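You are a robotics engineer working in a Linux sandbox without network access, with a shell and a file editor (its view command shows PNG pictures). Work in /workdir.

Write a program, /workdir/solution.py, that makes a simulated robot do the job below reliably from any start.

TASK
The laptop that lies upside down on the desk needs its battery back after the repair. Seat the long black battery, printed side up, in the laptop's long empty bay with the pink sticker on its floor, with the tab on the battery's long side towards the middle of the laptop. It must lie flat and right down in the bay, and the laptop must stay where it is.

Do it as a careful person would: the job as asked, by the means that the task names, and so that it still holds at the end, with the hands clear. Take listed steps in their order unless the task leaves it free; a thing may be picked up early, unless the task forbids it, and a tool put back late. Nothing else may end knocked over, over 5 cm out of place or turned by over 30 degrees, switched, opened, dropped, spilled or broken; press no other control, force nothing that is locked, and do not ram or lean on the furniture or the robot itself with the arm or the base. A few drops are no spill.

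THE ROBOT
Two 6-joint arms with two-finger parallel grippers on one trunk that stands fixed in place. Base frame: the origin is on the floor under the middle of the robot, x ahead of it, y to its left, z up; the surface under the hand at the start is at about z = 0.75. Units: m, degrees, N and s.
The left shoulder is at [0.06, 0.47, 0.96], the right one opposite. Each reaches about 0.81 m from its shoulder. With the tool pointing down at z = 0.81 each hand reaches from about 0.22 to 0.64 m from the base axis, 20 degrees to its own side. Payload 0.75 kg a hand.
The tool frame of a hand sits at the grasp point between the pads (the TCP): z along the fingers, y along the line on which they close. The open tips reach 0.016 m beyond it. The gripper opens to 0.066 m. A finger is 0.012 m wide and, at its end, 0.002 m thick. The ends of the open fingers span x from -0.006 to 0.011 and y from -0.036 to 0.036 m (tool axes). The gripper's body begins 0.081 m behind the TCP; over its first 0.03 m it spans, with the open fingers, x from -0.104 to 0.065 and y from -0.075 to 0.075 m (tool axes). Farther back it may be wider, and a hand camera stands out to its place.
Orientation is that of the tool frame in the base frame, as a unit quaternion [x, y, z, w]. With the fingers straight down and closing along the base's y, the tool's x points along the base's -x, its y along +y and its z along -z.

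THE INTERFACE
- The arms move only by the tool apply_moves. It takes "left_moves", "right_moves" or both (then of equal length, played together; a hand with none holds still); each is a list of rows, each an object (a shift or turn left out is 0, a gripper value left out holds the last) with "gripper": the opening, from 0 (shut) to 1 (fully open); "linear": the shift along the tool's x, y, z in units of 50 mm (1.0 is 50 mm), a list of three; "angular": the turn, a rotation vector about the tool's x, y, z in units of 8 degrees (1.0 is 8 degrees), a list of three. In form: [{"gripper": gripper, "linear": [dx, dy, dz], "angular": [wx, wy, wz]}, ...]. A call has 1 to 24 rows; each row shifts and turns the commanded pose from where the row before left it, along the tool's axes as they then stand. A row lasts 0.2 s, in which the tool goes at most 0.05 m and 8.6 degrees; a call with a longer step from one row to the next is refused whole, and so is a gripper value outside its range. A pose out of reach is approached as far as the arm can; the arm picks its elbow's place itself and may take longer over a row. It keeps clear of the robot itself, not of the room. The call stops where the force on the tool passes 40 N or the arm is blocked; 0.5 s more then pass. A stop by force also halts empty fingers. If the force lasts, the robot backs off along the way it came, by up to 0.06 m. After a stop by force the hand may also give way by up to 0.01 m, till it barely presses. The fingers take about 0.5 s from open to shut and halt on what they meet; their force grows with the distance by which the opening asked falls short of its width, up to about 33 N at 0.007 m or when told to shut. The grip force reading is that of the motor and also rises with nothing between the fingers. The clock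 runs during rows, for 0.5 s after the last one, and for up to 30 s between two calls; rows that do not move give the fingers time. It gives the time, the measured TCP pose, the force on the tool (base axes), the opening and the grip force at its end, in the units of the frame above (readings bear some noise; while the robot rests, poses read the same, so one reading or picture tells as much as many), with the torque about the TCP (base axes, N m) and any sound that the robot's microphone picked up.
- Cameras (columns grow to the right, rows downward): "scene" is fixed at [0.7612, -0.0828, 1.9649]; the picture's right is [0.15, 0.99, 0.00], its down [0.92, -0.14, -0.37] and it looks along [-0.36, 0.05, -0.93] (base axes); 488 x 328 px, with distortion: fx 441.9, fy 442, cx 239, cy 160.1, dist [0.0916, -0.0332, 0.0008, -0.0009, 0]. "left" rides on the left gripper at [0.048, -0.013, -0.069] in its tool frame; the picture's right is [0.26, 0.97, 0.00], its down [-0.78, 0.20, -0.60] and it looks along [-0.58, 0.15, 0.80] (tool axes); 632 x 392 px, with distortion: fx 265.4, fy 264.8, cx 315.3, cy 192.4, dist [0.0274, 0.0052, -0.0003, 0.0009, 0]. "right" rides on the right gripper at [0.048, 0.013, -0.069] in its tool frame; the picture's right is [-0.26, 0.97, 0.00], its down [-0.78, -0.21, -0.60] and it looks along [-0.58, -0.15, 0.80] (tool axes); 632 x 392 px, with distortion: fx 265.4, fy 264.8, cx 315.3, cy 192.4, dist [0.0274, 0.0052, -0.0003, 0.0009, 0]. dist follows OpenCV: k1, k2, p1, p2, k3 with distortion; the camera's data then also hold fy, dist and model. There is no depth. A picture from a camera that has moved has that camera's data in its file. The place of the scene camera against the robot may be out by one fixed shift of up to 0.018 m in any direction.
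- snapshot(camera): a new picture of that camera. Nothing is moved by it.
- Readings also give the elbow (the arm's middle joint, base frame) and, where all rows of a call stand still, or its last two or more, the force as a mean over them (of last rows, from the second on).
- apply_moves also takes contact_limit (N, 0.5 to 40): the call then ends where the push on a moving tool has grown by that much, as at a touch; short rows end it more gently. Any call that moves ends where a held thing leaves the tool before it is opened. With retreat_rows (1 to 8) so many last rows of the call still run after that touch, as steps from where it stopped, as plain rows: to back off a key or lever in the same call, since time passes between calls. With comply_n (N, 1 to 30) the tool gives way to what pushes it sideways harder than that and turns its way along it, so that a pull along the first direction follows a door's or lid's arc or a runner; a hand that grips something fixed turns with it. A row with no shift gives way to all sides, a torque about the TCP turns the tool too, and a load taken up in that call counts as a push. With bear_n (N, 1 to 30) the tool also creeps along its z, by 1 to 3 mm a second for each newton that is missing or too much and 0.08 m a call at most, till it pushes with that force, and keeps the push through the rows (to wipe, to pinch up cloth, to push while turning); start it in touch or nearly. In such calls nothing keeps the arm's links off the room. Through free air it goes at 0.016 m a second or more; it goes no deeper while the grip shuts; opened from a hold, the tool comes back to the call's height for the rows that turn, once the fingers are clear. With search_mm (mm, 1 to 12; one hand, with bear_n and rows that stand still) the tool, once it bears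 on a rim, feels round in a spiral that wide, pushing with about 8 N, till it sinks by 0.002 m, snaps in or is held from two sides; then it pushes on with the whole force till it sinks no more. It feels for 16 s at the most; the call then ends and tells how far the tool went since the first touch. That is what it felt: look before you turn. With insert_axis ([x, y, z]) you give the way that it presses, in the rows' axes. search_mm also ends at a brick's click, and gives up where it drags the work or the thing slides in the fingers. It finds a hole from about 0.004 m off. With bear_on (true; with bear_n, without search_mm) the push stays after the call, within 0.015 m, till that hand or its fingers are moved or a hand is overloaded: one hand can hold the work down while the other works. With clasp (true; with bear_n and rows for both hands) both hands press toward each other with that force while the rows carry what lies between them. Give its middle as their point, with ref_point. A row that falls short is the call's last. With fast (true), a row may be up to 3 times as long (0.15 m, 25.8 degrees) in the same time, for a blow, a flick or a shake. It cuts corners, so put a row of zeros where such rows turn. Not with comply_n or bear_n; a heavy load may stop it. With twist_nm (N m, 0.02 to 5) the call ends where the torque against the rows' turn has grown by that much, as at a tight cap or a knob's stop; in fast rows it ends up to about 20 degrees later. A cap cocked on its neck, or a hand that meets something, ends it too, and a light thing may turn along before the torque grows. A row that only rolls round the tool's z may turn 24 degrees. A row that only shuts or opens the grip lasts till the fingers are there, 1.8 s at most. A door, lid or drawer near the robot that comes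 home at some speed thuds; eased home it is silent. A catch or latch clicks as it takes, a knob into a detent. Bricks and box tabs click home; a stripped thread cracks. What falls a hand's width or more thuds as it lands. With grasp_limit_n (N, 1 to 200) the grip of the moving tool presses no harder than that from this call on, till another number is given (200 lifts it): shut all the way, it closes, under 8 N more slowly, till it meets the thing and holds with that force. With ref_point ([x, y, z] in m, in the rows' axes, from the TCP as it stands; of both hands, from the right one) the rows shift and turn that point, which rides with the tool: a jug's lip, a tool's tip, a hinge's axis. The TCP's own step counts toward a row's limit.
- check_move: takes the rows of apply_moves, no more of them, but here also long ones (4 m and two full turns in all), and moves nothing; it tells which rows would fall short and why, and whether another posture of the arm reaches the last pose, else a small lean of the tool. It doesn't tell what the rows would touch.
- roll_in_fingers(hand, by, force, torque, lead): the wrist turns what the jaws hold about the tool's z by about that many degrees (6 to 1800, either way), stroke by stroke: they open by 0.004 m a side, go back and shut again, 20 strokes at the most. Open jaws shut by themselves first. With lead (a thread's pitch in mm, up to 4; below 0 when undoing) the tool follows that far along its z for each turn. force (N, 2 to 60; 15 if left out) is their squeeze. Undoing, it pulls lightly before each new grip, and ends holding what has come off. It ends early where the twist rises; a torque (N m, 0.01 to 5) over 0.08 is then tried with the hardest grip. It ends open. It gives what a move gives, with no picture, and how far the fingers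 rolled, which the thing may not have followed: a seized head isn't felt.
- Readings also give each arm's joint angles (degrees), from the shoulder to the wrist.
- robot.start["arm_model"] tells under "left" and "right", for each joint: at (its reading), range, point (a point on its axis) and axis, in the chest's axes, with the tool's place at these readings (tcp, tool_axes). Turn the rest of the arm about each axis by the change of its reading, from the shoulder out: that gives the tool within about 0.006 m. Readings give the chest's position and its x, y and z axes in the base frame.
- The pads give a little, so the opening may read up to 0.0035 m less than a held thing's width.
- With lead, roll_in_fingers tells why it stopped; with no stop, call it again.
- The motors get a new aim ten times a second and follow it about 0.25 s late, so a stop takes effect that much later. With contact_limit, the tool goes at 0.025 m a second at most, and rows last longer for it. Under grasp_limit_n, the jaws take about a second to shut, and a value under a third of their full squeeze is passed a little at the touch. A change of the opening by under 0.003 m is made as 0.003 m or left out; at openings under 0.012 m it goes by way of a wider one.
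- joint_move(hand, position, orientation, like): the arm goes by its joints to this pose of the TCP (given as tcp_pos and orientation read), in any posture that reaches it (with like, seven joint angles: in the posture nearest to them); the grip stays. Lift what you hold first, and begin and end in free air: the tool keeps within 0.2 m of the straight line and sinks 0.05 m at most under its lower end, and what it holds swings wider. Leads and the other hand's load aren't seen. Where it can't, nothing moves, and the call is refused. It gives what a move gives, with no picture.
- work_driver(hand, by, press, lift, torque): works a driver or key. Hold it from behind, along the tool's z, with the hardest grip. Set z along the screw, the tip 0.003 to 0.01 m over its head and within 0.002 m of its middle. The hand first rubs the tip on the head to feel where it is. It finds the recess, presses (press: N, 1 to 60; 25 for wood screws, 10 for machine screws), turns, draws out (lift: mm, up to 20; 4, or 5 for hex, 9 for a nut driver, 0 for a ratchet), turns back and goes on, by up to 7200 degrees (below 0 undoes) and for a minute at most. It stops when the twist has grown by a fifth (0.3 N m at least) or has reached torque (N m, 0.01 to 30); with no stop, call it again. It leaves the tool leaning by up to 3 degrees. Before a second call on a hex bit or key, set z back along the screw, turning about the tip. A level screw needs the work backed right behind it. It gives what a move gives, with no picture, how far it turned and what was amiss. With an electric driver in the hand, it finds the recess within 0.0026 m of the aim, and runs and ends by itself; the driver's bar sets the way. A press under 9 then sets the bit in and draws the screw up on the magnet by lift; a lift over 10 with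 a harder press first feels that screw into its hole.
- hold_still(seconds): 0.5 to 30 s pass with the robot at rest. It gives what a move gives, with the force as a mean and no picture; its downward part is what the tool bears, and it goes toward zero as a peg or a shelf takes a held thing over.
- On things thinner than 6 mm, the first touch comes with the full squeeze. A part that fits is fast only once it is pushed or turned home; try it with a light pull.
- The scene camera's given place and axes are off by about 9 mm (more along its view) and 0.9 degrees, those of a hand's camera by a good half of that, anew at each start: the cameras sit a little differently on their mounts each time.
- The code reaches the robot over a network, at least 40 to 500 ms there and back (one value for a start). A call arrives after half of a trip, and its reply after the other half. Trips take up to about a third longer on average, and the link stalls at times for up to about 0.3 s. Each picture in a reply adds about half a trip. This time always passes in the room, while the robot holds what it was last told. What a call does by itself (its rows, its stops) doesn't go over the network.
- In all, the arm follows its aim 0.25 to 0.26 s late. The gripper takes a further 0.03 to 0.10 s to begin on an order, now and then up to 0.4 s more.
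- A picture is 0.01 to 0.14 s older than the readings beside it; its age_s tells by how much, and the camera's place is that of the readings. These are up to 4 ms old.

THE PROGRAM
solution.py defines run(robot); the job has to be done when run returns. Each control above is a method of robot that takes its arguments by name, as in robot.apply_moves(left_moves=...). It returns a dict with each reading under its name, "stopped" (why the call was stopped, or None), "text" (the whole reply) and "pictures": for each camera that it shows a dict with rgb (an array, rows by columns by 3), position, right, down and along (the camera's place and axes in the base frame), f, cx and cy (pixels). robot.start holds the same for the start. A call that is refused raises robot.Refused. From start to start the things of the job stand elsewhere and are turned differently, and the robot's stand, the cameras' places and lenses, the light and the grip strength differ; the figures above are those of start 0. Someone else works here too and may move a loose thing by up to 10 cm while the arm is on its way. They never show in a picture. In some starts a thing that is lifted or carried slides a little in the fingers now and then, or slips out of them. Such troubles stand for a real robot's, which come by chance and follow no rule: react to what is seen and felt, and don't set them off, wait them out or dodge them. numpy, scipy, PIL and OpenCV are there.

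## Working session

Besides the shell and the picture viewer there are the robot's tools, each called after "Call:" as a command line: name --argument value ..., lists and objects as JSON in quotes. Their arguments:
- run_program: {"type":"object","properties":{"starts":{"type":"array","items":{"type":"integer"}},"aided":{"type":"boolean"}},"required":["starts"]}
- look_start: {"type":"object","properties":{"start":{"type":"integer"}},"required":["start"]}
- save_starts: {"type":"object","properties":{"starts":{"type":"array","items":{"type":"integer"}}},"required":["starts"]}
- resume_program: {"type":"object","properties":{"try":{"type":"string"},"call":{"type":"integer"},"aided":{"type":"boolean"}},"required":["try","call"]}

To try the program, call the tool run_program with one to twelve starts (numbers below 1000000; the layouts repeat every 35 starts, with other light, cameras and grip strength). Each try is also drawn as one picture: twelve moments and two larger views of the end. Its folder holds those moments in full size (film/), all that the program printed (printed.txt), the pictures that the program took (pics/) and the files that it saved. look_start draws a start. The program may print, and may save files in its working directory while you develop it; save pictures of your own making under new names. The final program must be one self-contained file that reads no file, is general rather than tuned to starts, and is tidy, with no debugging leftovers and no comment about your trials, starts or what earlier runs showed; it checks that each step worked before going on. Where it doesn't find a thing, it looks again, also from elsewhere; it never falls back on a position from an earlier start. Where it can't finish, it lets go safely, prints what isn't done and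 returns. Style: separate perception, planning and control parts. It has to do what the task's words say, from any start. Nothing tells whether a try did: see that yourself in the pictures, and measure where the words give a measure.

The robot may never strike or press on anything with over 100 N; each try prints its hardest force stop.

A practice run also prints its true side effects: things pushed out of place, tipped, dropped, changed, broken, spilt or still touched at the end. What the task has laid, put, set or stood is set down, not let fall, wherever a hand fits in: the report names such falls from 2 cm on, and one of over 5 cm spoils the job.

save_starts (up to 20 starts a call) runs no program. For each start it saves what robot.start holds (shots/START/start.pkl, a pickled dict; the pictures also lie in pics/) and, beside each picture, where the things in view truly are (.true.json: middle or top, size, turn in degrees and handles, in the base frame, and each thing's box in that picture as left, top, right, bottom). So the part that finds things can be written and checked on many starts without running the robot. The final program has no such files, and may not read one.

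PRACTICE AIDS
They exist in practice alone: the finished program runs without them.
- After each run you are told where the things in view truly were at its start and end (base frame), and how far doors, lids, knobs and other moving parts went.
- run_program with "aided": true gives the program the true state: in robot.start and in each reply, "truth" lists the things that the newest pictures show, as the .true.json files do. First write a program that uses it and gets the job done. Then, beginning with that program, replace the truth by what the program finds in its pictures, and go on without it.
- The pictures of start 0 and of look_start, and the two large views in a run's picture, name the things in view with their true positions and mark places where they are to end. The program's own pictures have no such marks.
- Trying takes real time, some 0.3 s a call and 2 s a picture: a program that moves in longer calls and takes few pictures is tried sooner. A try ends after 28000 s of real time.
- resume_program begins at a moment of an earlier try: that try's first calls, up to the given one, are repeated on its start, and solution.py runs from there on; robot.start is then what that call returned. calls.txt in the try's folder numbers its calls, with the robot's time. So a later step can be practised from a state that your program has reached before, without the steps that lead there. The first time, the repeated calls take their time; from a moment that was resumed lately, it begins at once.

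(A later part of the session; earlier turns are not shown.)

```bash
cd /workdir && cat src/30_control.py src/40_planning.py
```

```text
# =============================================================================
# Control
# =============================================================================

class Setback(Exception):
    """A step did not work; the job looks at how things lie and tries again."""


class Kinematics:
    """An arm's six moving joints, from the model that the robot gives."""
    MOVING = [0, 1, 3, 4, 5, 6]
    SHOULDER, ELBOW, ROLL = 1, 2, 5

    def __init__(self, model, chest):
        self.rest = np.radians(model["at"])[self.MOVING]
        self.limits = np.radians(model["range"])[self.MOVING] + np.radians([5, -5])
        self.limits[self.ELBOW, 0] = np.radians(32)             # stay short of full stretch
        self.points = transform(chest, model["point"])[self.MOVING]
        axes = np.array(model["axis"])[self.MOVING] @ chest[:3, :3].T
        self.axes = axes / np.linalg.norm(axes, axis=1, keepdims=True)
        self.rest_tool = chest @ pose(model["tcp"], Rotation.from_matrix(np.transpose(model["tool_axes"])).as_matrix())
        self.shoulder = self.points[self.SHOULDER]

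    def forward(self, joints):
        """The tool's pose and its Jacobian."""
        chain, axes, points = np.eye(4), [], []
        rotations = Rotation.from_rotvec(self.axes * (joints - self.rest)[:, None]).as_matrix()
        for axis, point, rotation in zip(self.axes, self.points, rotations):
            axes.append(chain[:3, :3] @ axis)
            points.append(transform(chain, point))
            chain = chain @ pose(point - rotation @ point, rotation)
        tool = chain @ self.rest_tool
        return tool, np.hstack([np.cross(axes, tool[:3, 3] - points), axes]).T

    def follow(self, target, joints):
        """The joints nearest to `joints` that bring the tool to `target`, and whether they do."""
        joints = joints.copy()
        for _ in range(30):
            tool, jacobian = self.forward(joints)
            error = difference(target, tool)
            if np.abs(error).max() < 1e-6:
                return joints, True
            step = np.linalg.solve(jacobian.T @ jacobian + 1e-5 * np.eye(6), jacobian.T @ error)
            joints += step * min(1.0, 0.4 / np.abs(step).max())
        return joints, False

    def solve(self, target):
        """Joints within the limits for a pose, in the posture that the arm started in; else None."""
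        seed = self.rest.copy()
        headings = [np.arctan2(*(each[:2, 3] - self.shoulder[:2])[::-1]) for each in (target, self.rest_tool)]
        seed[0] += self.axes[0, 2] * (headings[0] - headings[1])
        tool, jacobian = self.forward(seed)
        seed[self.ROLL] += difference(target, tool)[3:] @ jacobian[3:, self.ROLL]
        joints, reached = self.follow(target, seed)
        joints = (joints + np.pi) % (2 * np.pi) - np.pi
        return joints if reached and np.all((joints > self.limits[:, 0]) & (joints < self.limits[:, 1])) else None


class Lag:
    """How far each joint comes to rest from its aim, learned as the arm moves.

    The shoulder has so much friction that it needs one figure for each direction
    (1 lowers the arm).  The figures are bounded, so a blocked hand never pushes hard.
    """
    STILL = np.radians(0.04)
    BOUND = np.radians(1.5)
    SHOULDER_BOUNDS = {1: np.radians((-1.2, 0.6)), -1: np.radians((0.6, 3.2))}
    LOAD_SAG = np.radians(0.5)

    def __init__(self):
        self.joints = np.zeros(6)
        self.shoulder = {1: np.radians(-0.6), -1: np.radians(1.8)}
        self.loaded = False

    def direction(self, change):
        shoulder = change[Kinematics.SHOULDER]
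        return int(np.sign(shoulder)) if abs(shoulder) > self.STILL else 0

    def expected(self, direction):
        lag = self.joints.copy()
        lag[Kinematics.SHOULDER] = self.shoulder.get(direction, np.mean(list(self.shoulder.values())))
        lag[Kinematics.SHOULDER] += self.LOAD_SAG * self.loaded
        return lag

    def learn(self, observed, direction):
        surprise = np.clip(0.6 * (observed - self.expected(direction)), -0.015, 0.015)
        self.joints = np.clip(self.joints + surprise, -self.BOUND, self.BOUND)
        if direction:
            self.shoulder[direction] = np.clip(self.shoulder[direction] + surprise[Kinematics.SHOULDER],
                                               *self.SHOULDER_BOUNDS[direction])


class Hand:
    """One arm with its gripper and camera.

    The motors misread the tool's tilt and height.  Poses that this class takes
    and gives are corrected for that, by what level() last learned from a picture.
    """
    OPEN_WIDTH = 0.066
    MAX_ROWS, ROW_SHIFT, ROW_TURN = 24, 0.05, np.radians(8)

    def __init__(self, robot, side):
        self.robot, self.side, self.reading = robot, side, robot.start
        chest = pose(robot.start["chest position"], np.transpose(robot.start["chest axes"]))
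        self.arm = Kinematics(robot.start["arm_model"][side], chest)
        self.lag = Lag()
        self.misreading = np.zeros(6)
        self.held = None            # the battery's pose in the tool, while it is held
        self._take(robot.start)
        self.aim = self.read
        self.first_view = View(robot.start["pictures"][side])
        self.nominal_mount = inverse(self.first_view.pose) @ self.read
        self.finger_views = []
        self._prepare(self.first_view, calibrate=True)

    # ----- State

    def _take(self, reading):
        self.reading = reading
        self.read = pose(reading[f"{self.side}_tcp_pos"],
                         Rotation.from_quat(reading[f"{self.side}_orientation"]).as_matrix())

    @property
    def tool(self):
        return displaced(self.read, self.misreading)

    @property
    def opening(self):
        return self.reading[f"{self.side}_grip_width"]

    def _joints(self):
        return self.arm.follow(self.read, np.radians(self.reading[f"{self.side}_joint angles"])[self.arm.MOVING])[0]

    def joints_for(self, target):
        return self.arm.solve(displaced(target, -self.misreading))

    def reaches(self, *targets):
        return all(self.joints_for(target) is not None for target in targets)

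    # ----- Camera

    def look(self, calibrate=False):
        """A new picture; with `calibrate`, the open fingers in it also refine the camera's mount."""
        view = View(self.robot.snapshot(camera=self.side)["pictures"][self.side])
        self.read = view.pose @ self.nominal_mount
        return self._prepare(view, calibrate)

    def _prepare(self, view, calibrate):
        if calibrate and self.opening > self.OPEN_WIDTH - 2 * MM or not self.finger_views:
            self.finger_views = self.finger_views[-3:] + [view]
            self.mount = locate_fingers(self.finger_views, self.nominal_mount, self.opening)
        view.pose = self.tool @ inverse(self.mount)
        hide_fingers(view, self.mount, self.opening, 5)
        return view

    def level(self, view, fit, model):
        """Learn the misreading from a thing that lies flat on the desk."""
        up = (view.pose @ fit.in_camera)[:3, 2]
        righting = twist_pose(np.r_[0, 0, 0, np.cross(up, (0, 0, 1))])
        self.misreading[3:] = rotation_vector(righting @ twist_pose(self.misreading))
        self.misreading[2] += model.height - (self.tool @ inverse(self.mount) @ fit.in_camera)[2, 3]
        view.pose = self.tool @ inverse(self.mount)

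    # ----- Motion

    def move(self, target, pace=20 * MM, touching=False):
        """Go straight to a pose, by at most `pace` a row.

        The arm is soft, so a `touching` move to a pose inside a thing pushes on it, by about 1 N a mm.
        """
        goal = displaced(target, -self.misreading)
        start_joints, goal_joints = self._joints(), self.arm.solve(goal)
        if goal_joints is None:
            raise Setback(f"the {self.side} arm can't reach the next pose")
        shift = goal[:3, 3] - self.read[:3, 3]
        swing = np.abs(goal_joints - start_joints).max()
        count = int(max(np.linalg.norm(shift) / pace, swing / np.radians(pace / MM / 4.5))) + 1
        aims, joints, direction = [], start_joints, 0
        self.lag.loaded = self.held is not None
        for share in np.arange(1, count + 1) / count:
            blend = start_joints + share * (goal_joints - start_joints)
            waypoint = pose(self.read[:3, 3] + share * shift, self.arm.forward(blend)[0][:3, :3])
            previous, joints = joints, self.arm.follow(waypoint, blend)[0]
            direction = self.lag.direction((joints - previous) * count)
            aims.append(self.arm.forward(joints - self.lag.expected(direction))[0])
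        self._run(self._rows(aims))
        if not touching:
            self.lag.learn(self._joints() - (joints - self.lag.expected(direction)), direction)

    def settle(self, target, tolerance, pace=20 * MM):
        """Go to a pose and correct until the readings agree with it."""
        for _ in range(3):
            self.move(target, pace)
            if is_near(self.tool, target, tolerance):
                break

        self.held = None
        self._run([{"gripper": opening}] * 2)

    def _rows(self, aims):
        rows, start = [], self.aim
        for aim in aims:
            change = difference(aim, start)
            parts = int(max(np.linalg.norm(change.reshape(2, 3), axis=1) / (self.ROW_SHIFT, self.ROW_TURN))) + 1
            for _ in range(parts):
                linear, angular = change.reshape(2, 3) @ start[:3, :3] / parts
                rows.append({"linear": (linear / self.ROW_SHIFT).tolist(),
                             "angular": (angular / self.ROW_TURN).tolist()})
                start = displaced(start, change / parts)
        return rows

    def _run(self, rows):
        for first in range(0, len(rows), self.MAX_ROWS):
            batch = rows[first:first + self.MAX_ROWS]
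            try:
                self._take(self.robot.apply_moves(**{f"{self.side}_moves": batch}))
            except self.robot.Refused as refusal:
                raise Setback(f"a move was refused: {refusal}") from refusal
            for row in batch:
                self.aim = self.aim @ twist_pose(np.r_[np.multiply(row.get("linear", (0, 0, 0)), self.ROW_SHIFT),
                                                       np.multiply(row.get("angular", (0, 0, 0)), self.ROW_TURN)])
            cut_short = self.reading["stopped"] or "commanded pose is now the measured" in self.reading["text"]
            if cut_short:
                self.aim, self.lag = self.read, Lag()
            if self.held is not None and self.opening < np.ptp(BODY_X) - 5 * MM:
                self.held = None
                raise Setback("the battery slipped out of the fingers")
            if cut_short:
                raise Setback(f"a move was cut short: {self.reading['stopped'] or 'out of reach'}")


# =============================================================================
# Planning
# =============================================================================

TOOL_DOWN = pose(rotation=np.diag([-1.0, 1.0, -1.0]))
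WORK_CENTRE, WORK_RADIUS = np.array([0.45, 0.0]), 0.38          # the part of the desk that the arms reach
CARRY_HEIGHT = LAPTOP.height + BATTERY_THICKNESS + 14 * MM      # of the battery's printed face
TRAVEL_HEIGHT = DESK_HEIGHT + 0.11                              # of an empty hand
LOOK_HEIGHT = 0.11

# Depths of the fingertips below the printed face.  Only a shallow grip leaves them clear of the bay's rim.
RELAY_DEPTH, SEATING_DEPTH, LEAST_DEPTH = 14 * MM, 11.5 * MM, 7 * MM


# ----- Grips and viewpoints --------------------------------------------------

def fingertips_at(x, y, z, end=1, lean=0):
    """The tool pointing down and closing along x, with its fingertips about this point.

    The camera is towards the +y or -y `end`; `lean` tips the tool in that plane.
    """
    return pose((x, y, z)) @ turn("z", -90 * end) @ TOOL_DOWN @ turn("y", lean) @ pose(-FINGERTIPS)


def grip_pose(depth, end=1, lean=0):
    """The tool in the battery's frame, closing across tab and back edge at the centre of mass."""
    return fingertips_at(np.mean(BATTERY_X), -0.7 * MM, -depth, end, lean)


SEATING_GRIP = grip_pose(SEATING_DEPTH)     # its camera sees the lettering and the laptop's landmarks at once


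def grip_depth(grip):
    return -transform(grip, FINGERTIPS)[2]


def at_height(thing, height):
    return flat_pose(*thing[:2, 3], height, yaw_of(thing))


def over_laptop(points, bay, margin=0):
    x, y, _ = transform(inverse(bay), points).T
    return ((x > LAPTOP_X[0] - margin) & (x < LAPTOP_X[1] + margin)
            & (y > LAPTOP_Y[0] - margin) & (y < LAPTOP_Y[1] + margin))


def overlaps_laptop(battery, bay, margin=0):
    outline = box_corners(BODY_X, np.linspace(*BATTERY_Y, 15), [0])
    return over_laptop(transform(battery, outline), bay, margin).any()


def clear_grip(grip, battery, bay):
    """The grip, made shallower until the open fingers clear laptop and desk; None if too little is left."""
    shares = np.linspace(0, 1, 8)
    outside = np.vstack([FINGERTIPS + box_corners((-half, half), (-out, out), [-up])
                         for half, out, up in np.outer(shares, (10, 13, 36)) * MM + (5 * MM, 36 * MM, 0)])
    points = transform(battery @ grip, outside)
    ground = np.where(over_laptop(points, bay), LAPTOP.height, DESK_HEIGHT)
    grip = raised(grip, max(0, (ground + 0.5 * MM - points[:, 2]).max()))
    return grip if grip_depth(grip) > LEAST_DEPTH + MM else None


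def can_handle(hand, battery, grip):
    """Whether the hand reaches the battery where it lies and at carrying height, with room to correct."""
    return hand.reaches(*(each @ turn("z", yaw) @ grip for yaw in (-6, 6)
                          for each in (battery, at_height(battery, CARRY_HEIGHT))))


def can_take(hand, battery, grip, bay):
    return clear_grip(grip, battery, bay) is not None and can_handle(hand, battery, grip)


def leanings(hand, pivot):
    """Motions that lean a tool about `pivot` ever further towards the hand's shoulder."""
    axis = np.cross((0, 0, 1), hand.arm.shoulder - pivot)
    return (turned_about(pivot, lean * axis / np.linalg.norm(axis)) for lean in np.radians(np.arange(0, 55, 6)))


def within_reach(hand, tool, pivot):
    """The pose, leaned about `pivot` as far as it takes for the hand to reach it; else None."""
    return next((each @ tool for each in leanings(hand, pivot) if hand.reaches(each @ tool)), None)


def viewpoint(hand, thing, grip=None, height=LOOK_HEIGHT):
    """A pose from which the hand's camera looks along a thing, if possible from above this grip; else None."""
    for each in [grip] * (grip is not None) + [SEATING_GRIP, grip_pose(SEATING_DEPTH, end=-1)]:
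        tool = within_reach(hand, raised(at_height(thing, thing[2, 3]) @ each, height), thing[:3, 3])
        if tool is not None:
            return tool
    return None


def nearest_hand(hands, thing):
    return min(hands, key=lambda hand: np.linalg.norm(hand.arm.shoulder[:2] - thing[:2, 3]))


def parking_pose(hand):
    x, y = hand.arm.shoulder[:2]
    return pose((x + 0.27, 0.92 * y, DESK_HEIGHT + 0.24)) @ TOOL_DOWN


# ----- Getting the battery to the seating hand -------------------------------

def relay_spots(bay, giver, taker):
    """Places beside the laptop where one hand can lay the battery for the other, best first."""
    def cost(spot, gap):
        stretch = max(np.linalg.norm(hand.arm.shoulder[:2] - spot[:2, 3]) for hand in (giver, taker))
        return stretch + 2 * abs(gap - 0.07)

    spots = [(at_height(bay @ pose((LAPTOP_X[0] - gap - np.mean(BATTERY_X), along, 0)), BATTERY.height), gap)
             for gap, along in product((0.07, 0.055), np.arange(-0.26, 0.3, 0.02))]
    spots.sort(key=lambda each: cost(*each))
    return [spot for spot, _ in spots[:12] if can_handle(taker, spot, SEATING_GRIP)]


def plan_relay(giver, taker, battery, spot, bay):
    """The giver's grip and the battery's pose on the spot; None if the giver can't do it."""
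    for lean, half_turn, end in product((0, 8, 15, -8, 22, -15), (0, 180), (1, -1)):
        grip, goal = grip_pose(RELAY_DEPTH, end, lean), spot @ turn("z", half_turn)
        if (can_take(giver, battery, grip, bay) and can_handle(giver, goal, grip)
                and can_handle(taker, goal, SEATING_GRIP)):
            return grip, goal
    return None


def plan_pull(giver, taker, battery, spot, bay):
    """For a battery that can't be gripped where it lies: a short shift that helps, and the tool
    with its shut fingertips on the battery's middle; None if there is no such pull."""
    middle = battery[:3, 3]
    inward = np.arctan2(*(giver.arm.shoulder - middle)[1::-1])
    for length, swerve in product((0.05, 0.08, 0.12), np.radians((0, -30, 30, -60, 60, -100, 100))):
        shift = length * np.array([np.cos(inward + swerve), np.sin(inward + swerve), 0])
        ends = [at_height(pose(share * shift) @ battery, BATTERY.height) for share in (0.7, 1)]
        if ends[1][0, 3] < spot[0, 3] - 0.02 or any(overlaps_laptop(each, bay) for each in ends):
            continue
        if all(plan_relay(giver, taker, each, spot, bay) for each in ends):
            upright = flat_pose(*middle, np.degrees(inward)) @ fingertips_at(0, 0, 0)
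            for leaning in leanings(giver, middle):
                tool = leaning @ upright
                if giver.reaches(raised(tool, 0.05), tool, pose(shift) @ tool):
                    return shift, tool
    return None


# ----- Into the bay (poses in the bay's frame) -------------------------------

ENTRY_TILT = 10                                 # degrees, tab side down
ENTRY_X = BOLT_TIP_X - 2.5 * MM                 # of the leading edge as it passes the bolt
ENTRY_Z = BOLT_TOP_Z - 3.5 * MM                 # of the leading edge when the battery is let go
LEADING_EDGE = box_corners(BODY_X[1:], BATTERY_Y, [-BATTERY_THICKNESS])
UNDERSIDE = box_corners(BODY_X, BATTERY_Y, [-BATTERY_THICKNESS])


def entry_pose(height):
    """The tipped battery, with its leading edge at this height over the rim."""
    return pose((ENTRY_X, 0, height)) @ turn("y", ENTRY_TILT) @ pose(-LEADING_EDGE.mean(0))


def entry_error(in_bay):
    """How far the leading edge is off its way, across and along the bay, and its ends' heights, lower first."""
    error = transform(in_bay, LEADING_EDGE) - transform(entry_pose(0), LEADING_EDGE)
    return *np.abs(error[:, :2]).max(0), *np.sort(error[:, 2])


def next_entry_height(in_bay):
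    """Where the leading edge goes next: down by stages, into the bay only when lined up, out if it is caught."""
    across, along, low, high = entry_error(in_bay)
    if high < -1.5 * MM or across < 1.8 * MM and along < 1.1 * MM and low < 5 * MM:
        return ENTRY_Z
    return 2.5 * MM if -MM < low < 10 * MM else 6 * MM


def is_hooked(in_bay):
    """Whether the whole leading edge is down in the bay, past the bolt's top."""
    across, along, _, high = entry_error(in_bay)
    return across < 12 * MM and along < 5 * MM and high < BOLT_TOP_Z - 4 * MM


def rests_on_rim(in_bay):
    return transform(in_bay, UNDERSIDE)[:, 2].max() > 5.5 * MM - BAY_DEPTH


def is_seated(in_bay):
    return is_hooked(in_bay) and transform(in_bay, UNDERSIDE)[:, 2].max() < 2.5 * MM - BAY_DEPTH


def nudge_pose(x, z):
    """The open hand astride the bay with its rear fingertip at this place, somewhat towards the bolt."""
    return fingertips_at(x + Hand.OPEN_WIDTH / 2, 0.03, z)


def back_edge_x(in_bay):
    return transform(in_bay, (BODY_X[0], 0.03, -12 * MM))[0]


def press_point(in_bay):
    """A place on the printed face, towards the end that stands higher."""
    return transform(in_bay, (0, np.clip(4 * in_bay[2, 1], -0.06, 0.06), 0))
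```

```bash
cd /workdir && cat src/50_job.py; cat work/dev.py; cat work/build.sh
```

```text
# =============================================================================
# The job
# =============================================================================

class Job:
    ATTEMPTS = 14

    def __init__(self, robot):
        self.robot = robot
        self.hands = [Hand(robot, "left"), Hand(robot, "right")]
        self.first_views = [View(robot.start["pictures"]["scene"])] + [hand.first_view for hand in self.hands]
        self.bay = None             # pose of the bay
        self.seater = None          # the hand that reaches the bay
        self.battery = None         # pose of the battery, where it was last seen
        self.taken_from = None      # where it lay before it was last picked up
        self.spot = None            # where one hand lays it for the other

    def run(self):
        """Work until the battery is seen to be seated; returns what went wrong, or None."""
        trouble = "the battery isn't seated"
        for _ in range(self.ATTEMPTS):
            try:
                if self.advance():
                    trouble = None
                    break
            except Setback as setback:
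                trouble = str(setback)
                print(f"Setback: {trouble}.")
                self.recover()
        for hand in self.hands:
            with suppress(Setback):
                self.park(hand)
        return trouble

    def advance(self):
        """Look at how the battery lies and do the next thing; True once it is seated."""
        if self.bay is None:
            self.find_laptop()
        hand = self.find_battery()
        if not is_hooked(self.in_bay()):
            if not can_take(self.seater, self.battery, SEATING_GRIP, self.bay):
                self.relay(hand)
                return False
            self.pick_up(self.seater, SEATING_GRIP)
            self.hook_in()
        self.push_home()
        return True

    def recover(self):
        """Put a held battery back, open the fingers and get clear."""
        for hand in self.hands:
            if hand.held is not None:
                with suppress(Setback):
                    self.lift(hand)
                    self.lay_down(hand, self.taken_from)
            with suppress(Setback):
                if hand.opening < hand.OPEN_WIDTH - 2 * MM:
                    hand.set_grip(1)
                self.clear_off(hand)

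    def in_bay(self):
        return inverse(self.bay) @ self.battery

    # ----- Getting about

    def clear_off(self, hand):
        tool = hand.tool
        if tool[2, 3] < TRAVEL_HEIGHT - 0.02:
            target = within_reach(hand, raised(tool, TRAVEL_HEIGHT - tool[2, 3]), tool[:3, 3])
            hand.move(raised(tool, 0.03) if target is None else target, pace=15 * MM)

    def park(self, hand):
        if np.linalg.norm(hand.tool[:3, 3] - parking_pose(hand)[:3, 3]) > 0.04:
            self.clear_off(hand)
            hand.move(parking_pose(hand), pace=35 * MM)

    def travel(self, hand, target):
        """Take an empty hand to a pose well above the desk, with the other hand out of its way."""
        for other in self.hands:
            if other is not hand:
                self.park(other)
        self.clear_off(hand)
        hand.move(target, pace=35 * MM)

    def look_at(self, hand, thing, grip=None, height=LOOK_HEIGHT):
        """Bring a hand's camera over a place; returns the view, or None if the place is out of reach."""
        target = viewpoint(hand, thing, grip, height)
        if target is None:
            return None
        self.travel(hand, target)
        return hand.look(calibrate=True)

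    # ----- Finding things

    def overviews(self):
        """Wide views, ever more thorough: those at hand, the scene with the arms aside, then sweeps."""
        if self.first_views:
            yield self.first_views
        self.first_views = None
        for hand in self.hands:
            self.park(hand)
        yield [View(self.robot.snapshot(camera="scene")["pictures"]["scene"])]
        for (x, heading), hand in product(((0.3, 90), (0.45, 90), (0.42, 20), (0.42, 160)), self.hands):
            view = self.look_at(hand, flat_pose(x, 0.35 * hand.arm.shoulder[1], DESK_HEIGHT, heading), height=0.22)
            if view:
                yield [view]

    def candidates(self, model, pitch):
        for views in self.overviews():
            found = [each for view in views for each in search_plane(view, model, WORK_CENTRE, WORK_RADIUS, pitch, 2)]
            tried = []
            for score, guess in sorted(found, key=lambda each: -each[0]):
                if score > 0.62 and all(np.linalg.norm(guess[:2, 3] - each) > 0.06 for each in tried):
                    tried.append(guess[:2, 3])
                    yield guess

    def find_laptop(self):
        for guess in self.candidates(LAPTOP, 4 * MM):
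            hand = nearest_hand(self.hands, guess)
            view = self.look_at(hand, guess @ pose((0.025, 0.03, 0)))
            fit = view and find_near(view, LAPTOP, guess)
            if fit:
                hand.level(view, fit, LAPTOP)
                self.seater, self.bay = hand, view.pose @ fit.in_camera
                return
        raise Setback("the laptop wasn't found")

    def battery_guesses(self):
        if self.battery is not None:
            yield self.battery
        yield from self.candidates(BATTERY, 2 * MM)

    def find_battery(self):
        """Get a close look at the battery with the hand that is likely to take it; returns that hand."""
        for guess in self.battery_guesses():
            direct = can_handle(self.seater, guess, SEATING_GRIP)
            hand = self.seater if direct else nearest_hand(self.hands, guess)
            view = self.look_at(hand, guess)
            if view and self.sight_battery(hand, view, guess):
                self.first_views = None
                return hand
        self.battery = None
        raise Setback("the battery wasn't found")

    def sight_battery(self, hand, view, guess):
        """Locate a battery that isn't held, together with the laptop if it lies on that."""
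        fit = find_near(view, BATTERY, guess)
        if fit is None:
            return False
        seen = view.pose @ fit.in_camera
        if overlaps_laptop(seen, self.bay):
            hide_battery(view, fit.in_camera)
            if hand is self.seater:
                self.sight_bay(view)
        elif tilt_of(seen) < 9 and abs(seen[2, 3] - BATTERY.height) < 0.02:
            hand.level(view, fit, BATTERY)
        self.battery = view.pose @ fit.in_camera
        return True

    def sight_bay(self, view):
        fit = fit_model(view, LAPTOP, inverse(view.pose) @ self.bay, (10, 4, 3)) or find_near(view, LAPTOP, self.bay)
        if fit:
            self.seater.level(view, fit, LAPTOP)
            self.bay = view.pose @ fit.in_camera
        return fit is not None

    # ----- Handling the battery

    def pick_up(self, hand, wanted):
        """Home in on the battery by sight, grip it and lift it to carrying height."""
        def grip():
            found = clear_grip(wanted, self.battery, self.bay)
            if found is None:
                raise Setback("there is no room for the fingers beside the battery")
            return found

        if not is_near(hand.tool, raised(self.battery @ wanted, LOOK_HEIGHT), 0.03):
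            view = self.look_at(hand, self.battery, wanted)
            if not (view and self.sight_battery(hand, view, self.battery)):
                raise Setback("the battery went out of sight")
        for height, tolerance in ((45 * MM, 8 * MM), (20 * MM, 3 * MM), (0, 2 * MM)):
            for _ in range(4):
                before = self.battery
                hand.settle(self.battery @ raised(grip(), height), tolerance)
                if not self.sight_battery(hand, hand.look(calibrate=height > 30 * MM), self.battery):
                    raise Setback("the battery went out of sight")
                if not is_near(self.battery, before, 12 * MM):
                    raise Setback("the battery has been moved")
                if is_near(hand.tool, self.battery @ raised(grip(), height), tolerance):
                    break
        self.close_on_battery(hand)
        self.lift(hand)
        self.check_grip(hand)

    def close_on_battery(self, hand):
        grip = inverse(self.battery) @ hand.tool
        across, along, _ = transform(grip, FINGERTIPS)
        if abs(across - np.mean(BATTERY_X)) > 5 * MM or abs(along) > 10 * MM or grip_depth(grip) < LEAST_DEPTH:
            raise Setback("the fingers didn't get down beside the battery")
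        hand.set_grip(0)
        if abs(hand.opening - np.ptp(BATTERY_X)) > 4.5 * MM:
            raise Setback("the fingers didn't close on the battery's tab")
        hand.held, self.taken_from = inverse(grip), self.battery

    def carry(self, hand, battery, pace=15 * MM, touching=False):
        held = hand.held
        try:
            hand.move(battery @ inverse(held), pace, touching)
        finally:
            self.battery = hand.tool @ held

    def lift(self, hand):
        target = at_height(hand.tool @ hand.held, CARRY_HEIGHT)
        for _ in range(3):
            self.carry(hand, target, pace=10 * MM)
            if self.battery[2, 3] > CARRY_HEIGHT - 5 * MM:
                return
        raise Setback("the battery didn't come up")

    def check_grip(self, hand):
        """See how the battery sits in the fingers; returns the view."""
        view = hand.look()
        fit = find_held(view, hand.mount @ hand.held)
        if fit is None:
            raise Setback("the battery isn't seen in the fingers")
        hand.held = inverse(hand.mount) @ fit.in_camera
        self.battery = hand.tool @ hand.held
        hide_battery(view, fit.in_camera)
        return view

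    def lay_down(self, hand, place):
        self.carry(hand, at_height(place, CARRY_HEIGHT))
        with suppress(Setback):
            self.check_grip(hand)
        self.carry(hand, raised(place, 8 * MM), pace=10 * MM)
        self.carry(hand, raised(place, -3 * MM), pace=4 * MM, touching=True)
        hand.set_grip(1)
        self.battery = place
        self.clear_off(hand)

    def choose_spot(self, hand):
        other = next(each for each in self.hands if each is not self.seater)
        for spot in relay_spots(self.bay, other, self.seater):
            view = self.look_at(hand, spot)
            if view:
                hide_battery(view, inverse(view.pose) @ self.battery, margin=20)
                if is_bare(view, spot):
                    return spot
        raise Setback("there is no free place that both hands reach")

    def relay(self, giver):
        """Lay the battery where the seating hand can take it, or at least pull it to where it can be gripped."""
        if self.spot is None:
            self.spot = self.choose_spot(giver)
        plan = plan_relay(giver, self.seater, self.battery, self.spot, self.bay)
        if plan is None:
            self.pull(giver)
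            return
        grip, place = plan
        self.pick_up(giver, grip)
        self.lay_down(giver, place)

    def pull(self, hand):
        plan = plan_pull(hand, self.seater, self.battery, self.spot, self.bay)
        if plan is None:
            raise Setback("the battery lies where it can't be gripped")
        shift, tool = plan
        self.travel(hand, raised(tool, 0.05))
        hand.set_grip(0)
        hand.settle(raised(tool, 12 * MM), 3 * MM, pace=10 * MM)
        hand.move(raised(tool, -5 * MM), pace=4 * MM, touching=True)
        hand.move(raised(pose(shift) @ tool, -5 * MM), pace=6 * MM, touching=True)
        self.clear_off(hand)
        hand.set_grip(1)
        self.battery = pose(shift) @ self.battery

    # ----- Seating it

    def hook_in(self):
        """Steer the tipped battery's leading edge into the bay by sight, past the bolt, and let go."""
        hand = self.seater
        self.carry(hand, at_height(self.bay @ entry_pose(0), CARRY_HEIGHT))
        for _ in range(30):
            if not self.sight_bay(self.check_grip(hand)):
                raise Setback("the laptop went out of sight")
            self.battery = hand.tool @ hand.held
            if entry_error(self.in_bay())[3] < ENTRY_Z + 2 * MM:
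                hand.set_grip(1)
                return
            height = next_entry_height(self.in_bay())
            self.carry(hand, self.bay @ entry_pose(height), pace=3 * MM, touching=height < 0)
        raise Setback("the battery didn't go into the bay")

    def push_home(self):
        """Nudge the hooked battery off the rim, press it down, and see that it is seated."""
        pressed = False
        for attempt in range(6):
            self.inspect()
            if not is_hooked(self.in_bay()):
                raise Setback("the battery's edge isn't down in the bay")
            if pressed and is_seated(self.in_bay()):
                return
            if rests_on_rim(self.in_bay()) and attempt != 3:
                self.nudge(overrun=min(4 + 3 * attempt, 10) * MM)
            else:
                self.press()
                pressed = True
        raise Setback("the battery doesn't go right down")

    def inspect(self):
        """Rise from the bay and see from just above, with open fingers, how the battery lies in it."""
        hand = self.seater
        above = inverse(self.bay) @ hand.tool
        if above[2, 3] < 40 * MM:
            hand.move(raised(hand.tool, 40 * MM - above[2, 3]), pace=6 * MM)
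        if hand.opening < hand.OPEN_WIDTH - 2 * MM:
            hand.set_grip(1)
        hand.move(self.bay @ nudge_pose(BAY_X[0] - 10 * MM, 22 * MM), pace=10 * MM)
        if not self.sight_battery(hand, hand.look(), self.battery):
            raise Setback("the battery isn't seen in the bay")

    def nudge(self, overrun):
        """Push the back edge forward with the rear finger; the arm's give takes up the `overrun`."""
        hand = self.seater
        start = back_edge_x(self.in_bay()) - 5 * MM
        hand.settle(self.bay @ nudge_pose(start, 13 * MM), 2.5 * MM, pace=5 * MM)
        hand.settle(self.bay @ nudge_pose(start, 6.5 * MM), 2 * MM, pace=3 * MM)
        hand.move(self.bay @ nudge_pose(BODY_X[0] + overrun, 5.5 * MM), pace=2 * MM, touching=True)
        hand.move(self.bay @ nudge_pose(BODY_X[0] - 5 * MM, 8 * MM), pace=4 * MM, touching=True)

    def press(self):
        hand = self.seater
        tool = self.bay @ fingertips_at(*press_point(self.in_bay()))
        hand.set_grip(0)
        hand.settle(raised(tool, 7 * MM), 2.5 * MM, pace=5 * MM)
        hand.move(raised(tool, -7 * MM), pace=2.5 * MM, touching=True)


def run(robot):
    trouble = Job(robot).run()
    print(f"Not done: {trouble}." if trouble else "The battery is seated in its bay.")


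# ---- development wrapper (not part of the final program)
import pickle as _pk, sys as _sys, traceback as _tb, copy as _cp, os as _os, json as _js
np.set_printoptions(precision=1, suppress=True, linewidth=200)
_LOG = open('dev.txt', 'w'); _REC = []; _ST = {}; _J = []
def _p(*a): print(*a, file=_LOG, flush=True)
def _tw(d): return np.r_[d[:3] * 1e3, np.degrees(d[3:])]
def _t(T): return _tw(difference(T, np.eye(4)))
class _Robot:
    def __init__(s, r): s._r = r; s.start = r.start; s.Refused = r.Refused; s.n = 0
    def __getattr__(s, k):
        f = getattr(s._r, k)
        def g(**kw):
            out = f(**kw); s.n += 1
            if out.get('stopped'): _p('   STOPPED', out['stopped'])
            if k != 'snapshot':
                for l in out['text'].split('\n'):
                    if not l.startswith(('left', 'right', 'chest', 'time')): _p('   NOTE', l[:300])
            if 'truth' in out and k == 'snapshot':
                _p('   truth', [(t['name'][-7:], t['centre'], t['yaw'], t['tilt']) for t in out['truth'] if t['name'] in ('laptop', 'laptop battery')])
            return out
        return g
def _wrap(cls, name, after=None, before=None):
    f = getattr(cls, name)
    def g(s, *a, **k):
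        st = before(s, *a, **k) if before else None
        out = f(s, *a, **k)
        if after: after(s, out, st, *a, **k)
        return out
    setattr(cls, name, g)
_HK = ('aim', 'lag', 'misreading', 'held', 'mount', 'read', 'reading'); _JK = ('bay', 'battery', 'taken_from', 'spot')
def _save(n):
    if not _J: return
    j = _J[0]
    hs = [{k: getattr(h, k) for k in _HK} for h in j.hands]
    for h in hs: h['lag'] = vars(h['lag']); h['reading'] = {k: v for k, v in h['reading'].items() if k != 'pictures'}
    _ST[n] = _cp.deepcopy((hs, {k: getattr(j, k) for k in _JK}))
def _moved(s, o, st, t, *a, **k):
    j = _J[0]
    extra = ('tips', transform(inverse(j.bay) @ s.tool, FINGERTIPS) * 1e3) if j.bay is not None and s is j.seater and s.held is None and np.linalg.norm(s.tool[:3, 3] - j.bay[:3, 3]) < 0.08 else ()
    _p(f' #{s.robot.n} {s.side[0]} to', t[:3, 3] * 1e3, 'miss', _tw(difference(s.tool, t)), 'F', s.reading[s.side + '_ft_force'], 'lag', np.degrees(list(s.lag.shoulder.values())), np.degrees(s.lag.joints[[0, 2, 3, 4, 5]]), 't', s.reading['time'], *extra); _save(s.robot.n)
_wrap(Job, '__init__', lambda s, *a: _J.append(s))
_wrap(Hand, 'move', _moved)
_wrap(Hand, 'set_grip', lambda s, o, st, g: (_p(f' #{s.robot.n} grip', g, s.opening, s.reading[s.side + '_gripper_force']), _save(s.robot.n)))
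_wrap(Hand, 'look', lambda s, o, st, *a, **k: _REC.append((s.robot.n, s.side, o.rgb, o.lens, o.distortion, o.pose.copy(), s.mount.copy(), s.opening)))
_wrap(Job, 'sight_battery', lambda s, o, st, h, *a, **k: _p(f' #{s.robot.n} bat', o, *((s.battery[:3, 3] * 1e3, round(yaw_of(s.battery), 1), round(tilt_of(s.battery), 1)) if o else ()), 'misread', _tw(h.misreading)[2:5], 'mount', (h.mount - h.nominal_mount)[:3, 3] * 1e3))
_wrap(Job, 'check_grip', lambda s, o, st, h: _p(f' #{s.robot.n} held', _t(h.held @ SEATING_GRIP), h.opening))
_wrap(Job, 'sight_bay', lambda s, o, st, v: _p('   BAY', o, s.bay[:3, 3] * 1e3, round(yaw_of(s.bay), 1), *(() if s.seater.held is None else ('ENTRY', _t(inverse(entry_pose(0)) @ inverse(s.bay) @ s.seater.tool @ s.seater.held), np.array(entry_error(inverse(s.bay) @ s.seater.tool @ s.seater.held)) * 1e3))))
_wrap(Job, 'inspect', lambda s, o, st: _p('   INSPECT', _t(s.in_bay()), transform(s.in_bay(), UNDERSIDE)[:, 2] * 1e3))
for _n in ('find_laptop', 'find_battery', 'pick_up', 'relay', 'hook_in', 'push_home', 'recover', 'nudge', 'press', 'pull', 'lay_down', 'choose_spot'):
    _wrap(Job, _n, before=lambda s, *a, _n=_n, **k: _p('==', _n))
_fit0 = fit_model
def fit_model(view, model, guess, *a):
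    f = _fit0(view, model, guess, *a)
    _p('     fit', 'B' if model is BATTERY else 'L', f and (f.marks, round(f.share, 2), _t(inverse(guess) @ f.in_camera))); return f
_bare0 = is_bare
def is_bare(view, spot):
    o = _bare0(view, spot); _p('   BARE', o, spot[:3, 3] * 1e3); _ST['spot'] = (len(_REC) - 1, spot, view.clear); return o
_S0 = Setback.__init__
Setback.__init__ = lambda s, *a: (_S0(s, *a), _p('!! SETBACK', *a))[0]
_run0 = run
def _resumed(robot, name, call):
    start, states = _pk.load(open(f'/workdir/runs/{name}/state.pkl', 'rb'))
    robot.start = start; robot.n = call; job = Job(robot)
    hs, js = states[call]
    for h, d in zip(job.hands, hs):
        lag = d.pop('lag'); vars(h).update(d); vars(h.lag).update(lag)
    vars(job).update(js); job.seater = job.hands[0]; job.first_views = None
    return job
def run(robot):
    r = _Robot(robot)
    try:
        if 'experiment' in globals(): experiment(r)
        else: _run0(r)
    except Exception: _p(_tb.format_exc()); raise
    finally: _pk.dump(_REC, open('rec.pkl', 'wb')); _pk.dump((r.start, _ST), open('state.pkl', 'wb'))
#!/bin/bash
cd /workdir; cat src/*.py > solution.py; [ "$1" = dev ] && cat work/dev.py >> solution.py; python3 -c "import ast;ast.parse(open('solution.py').read())"; wc -l solution.py
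```

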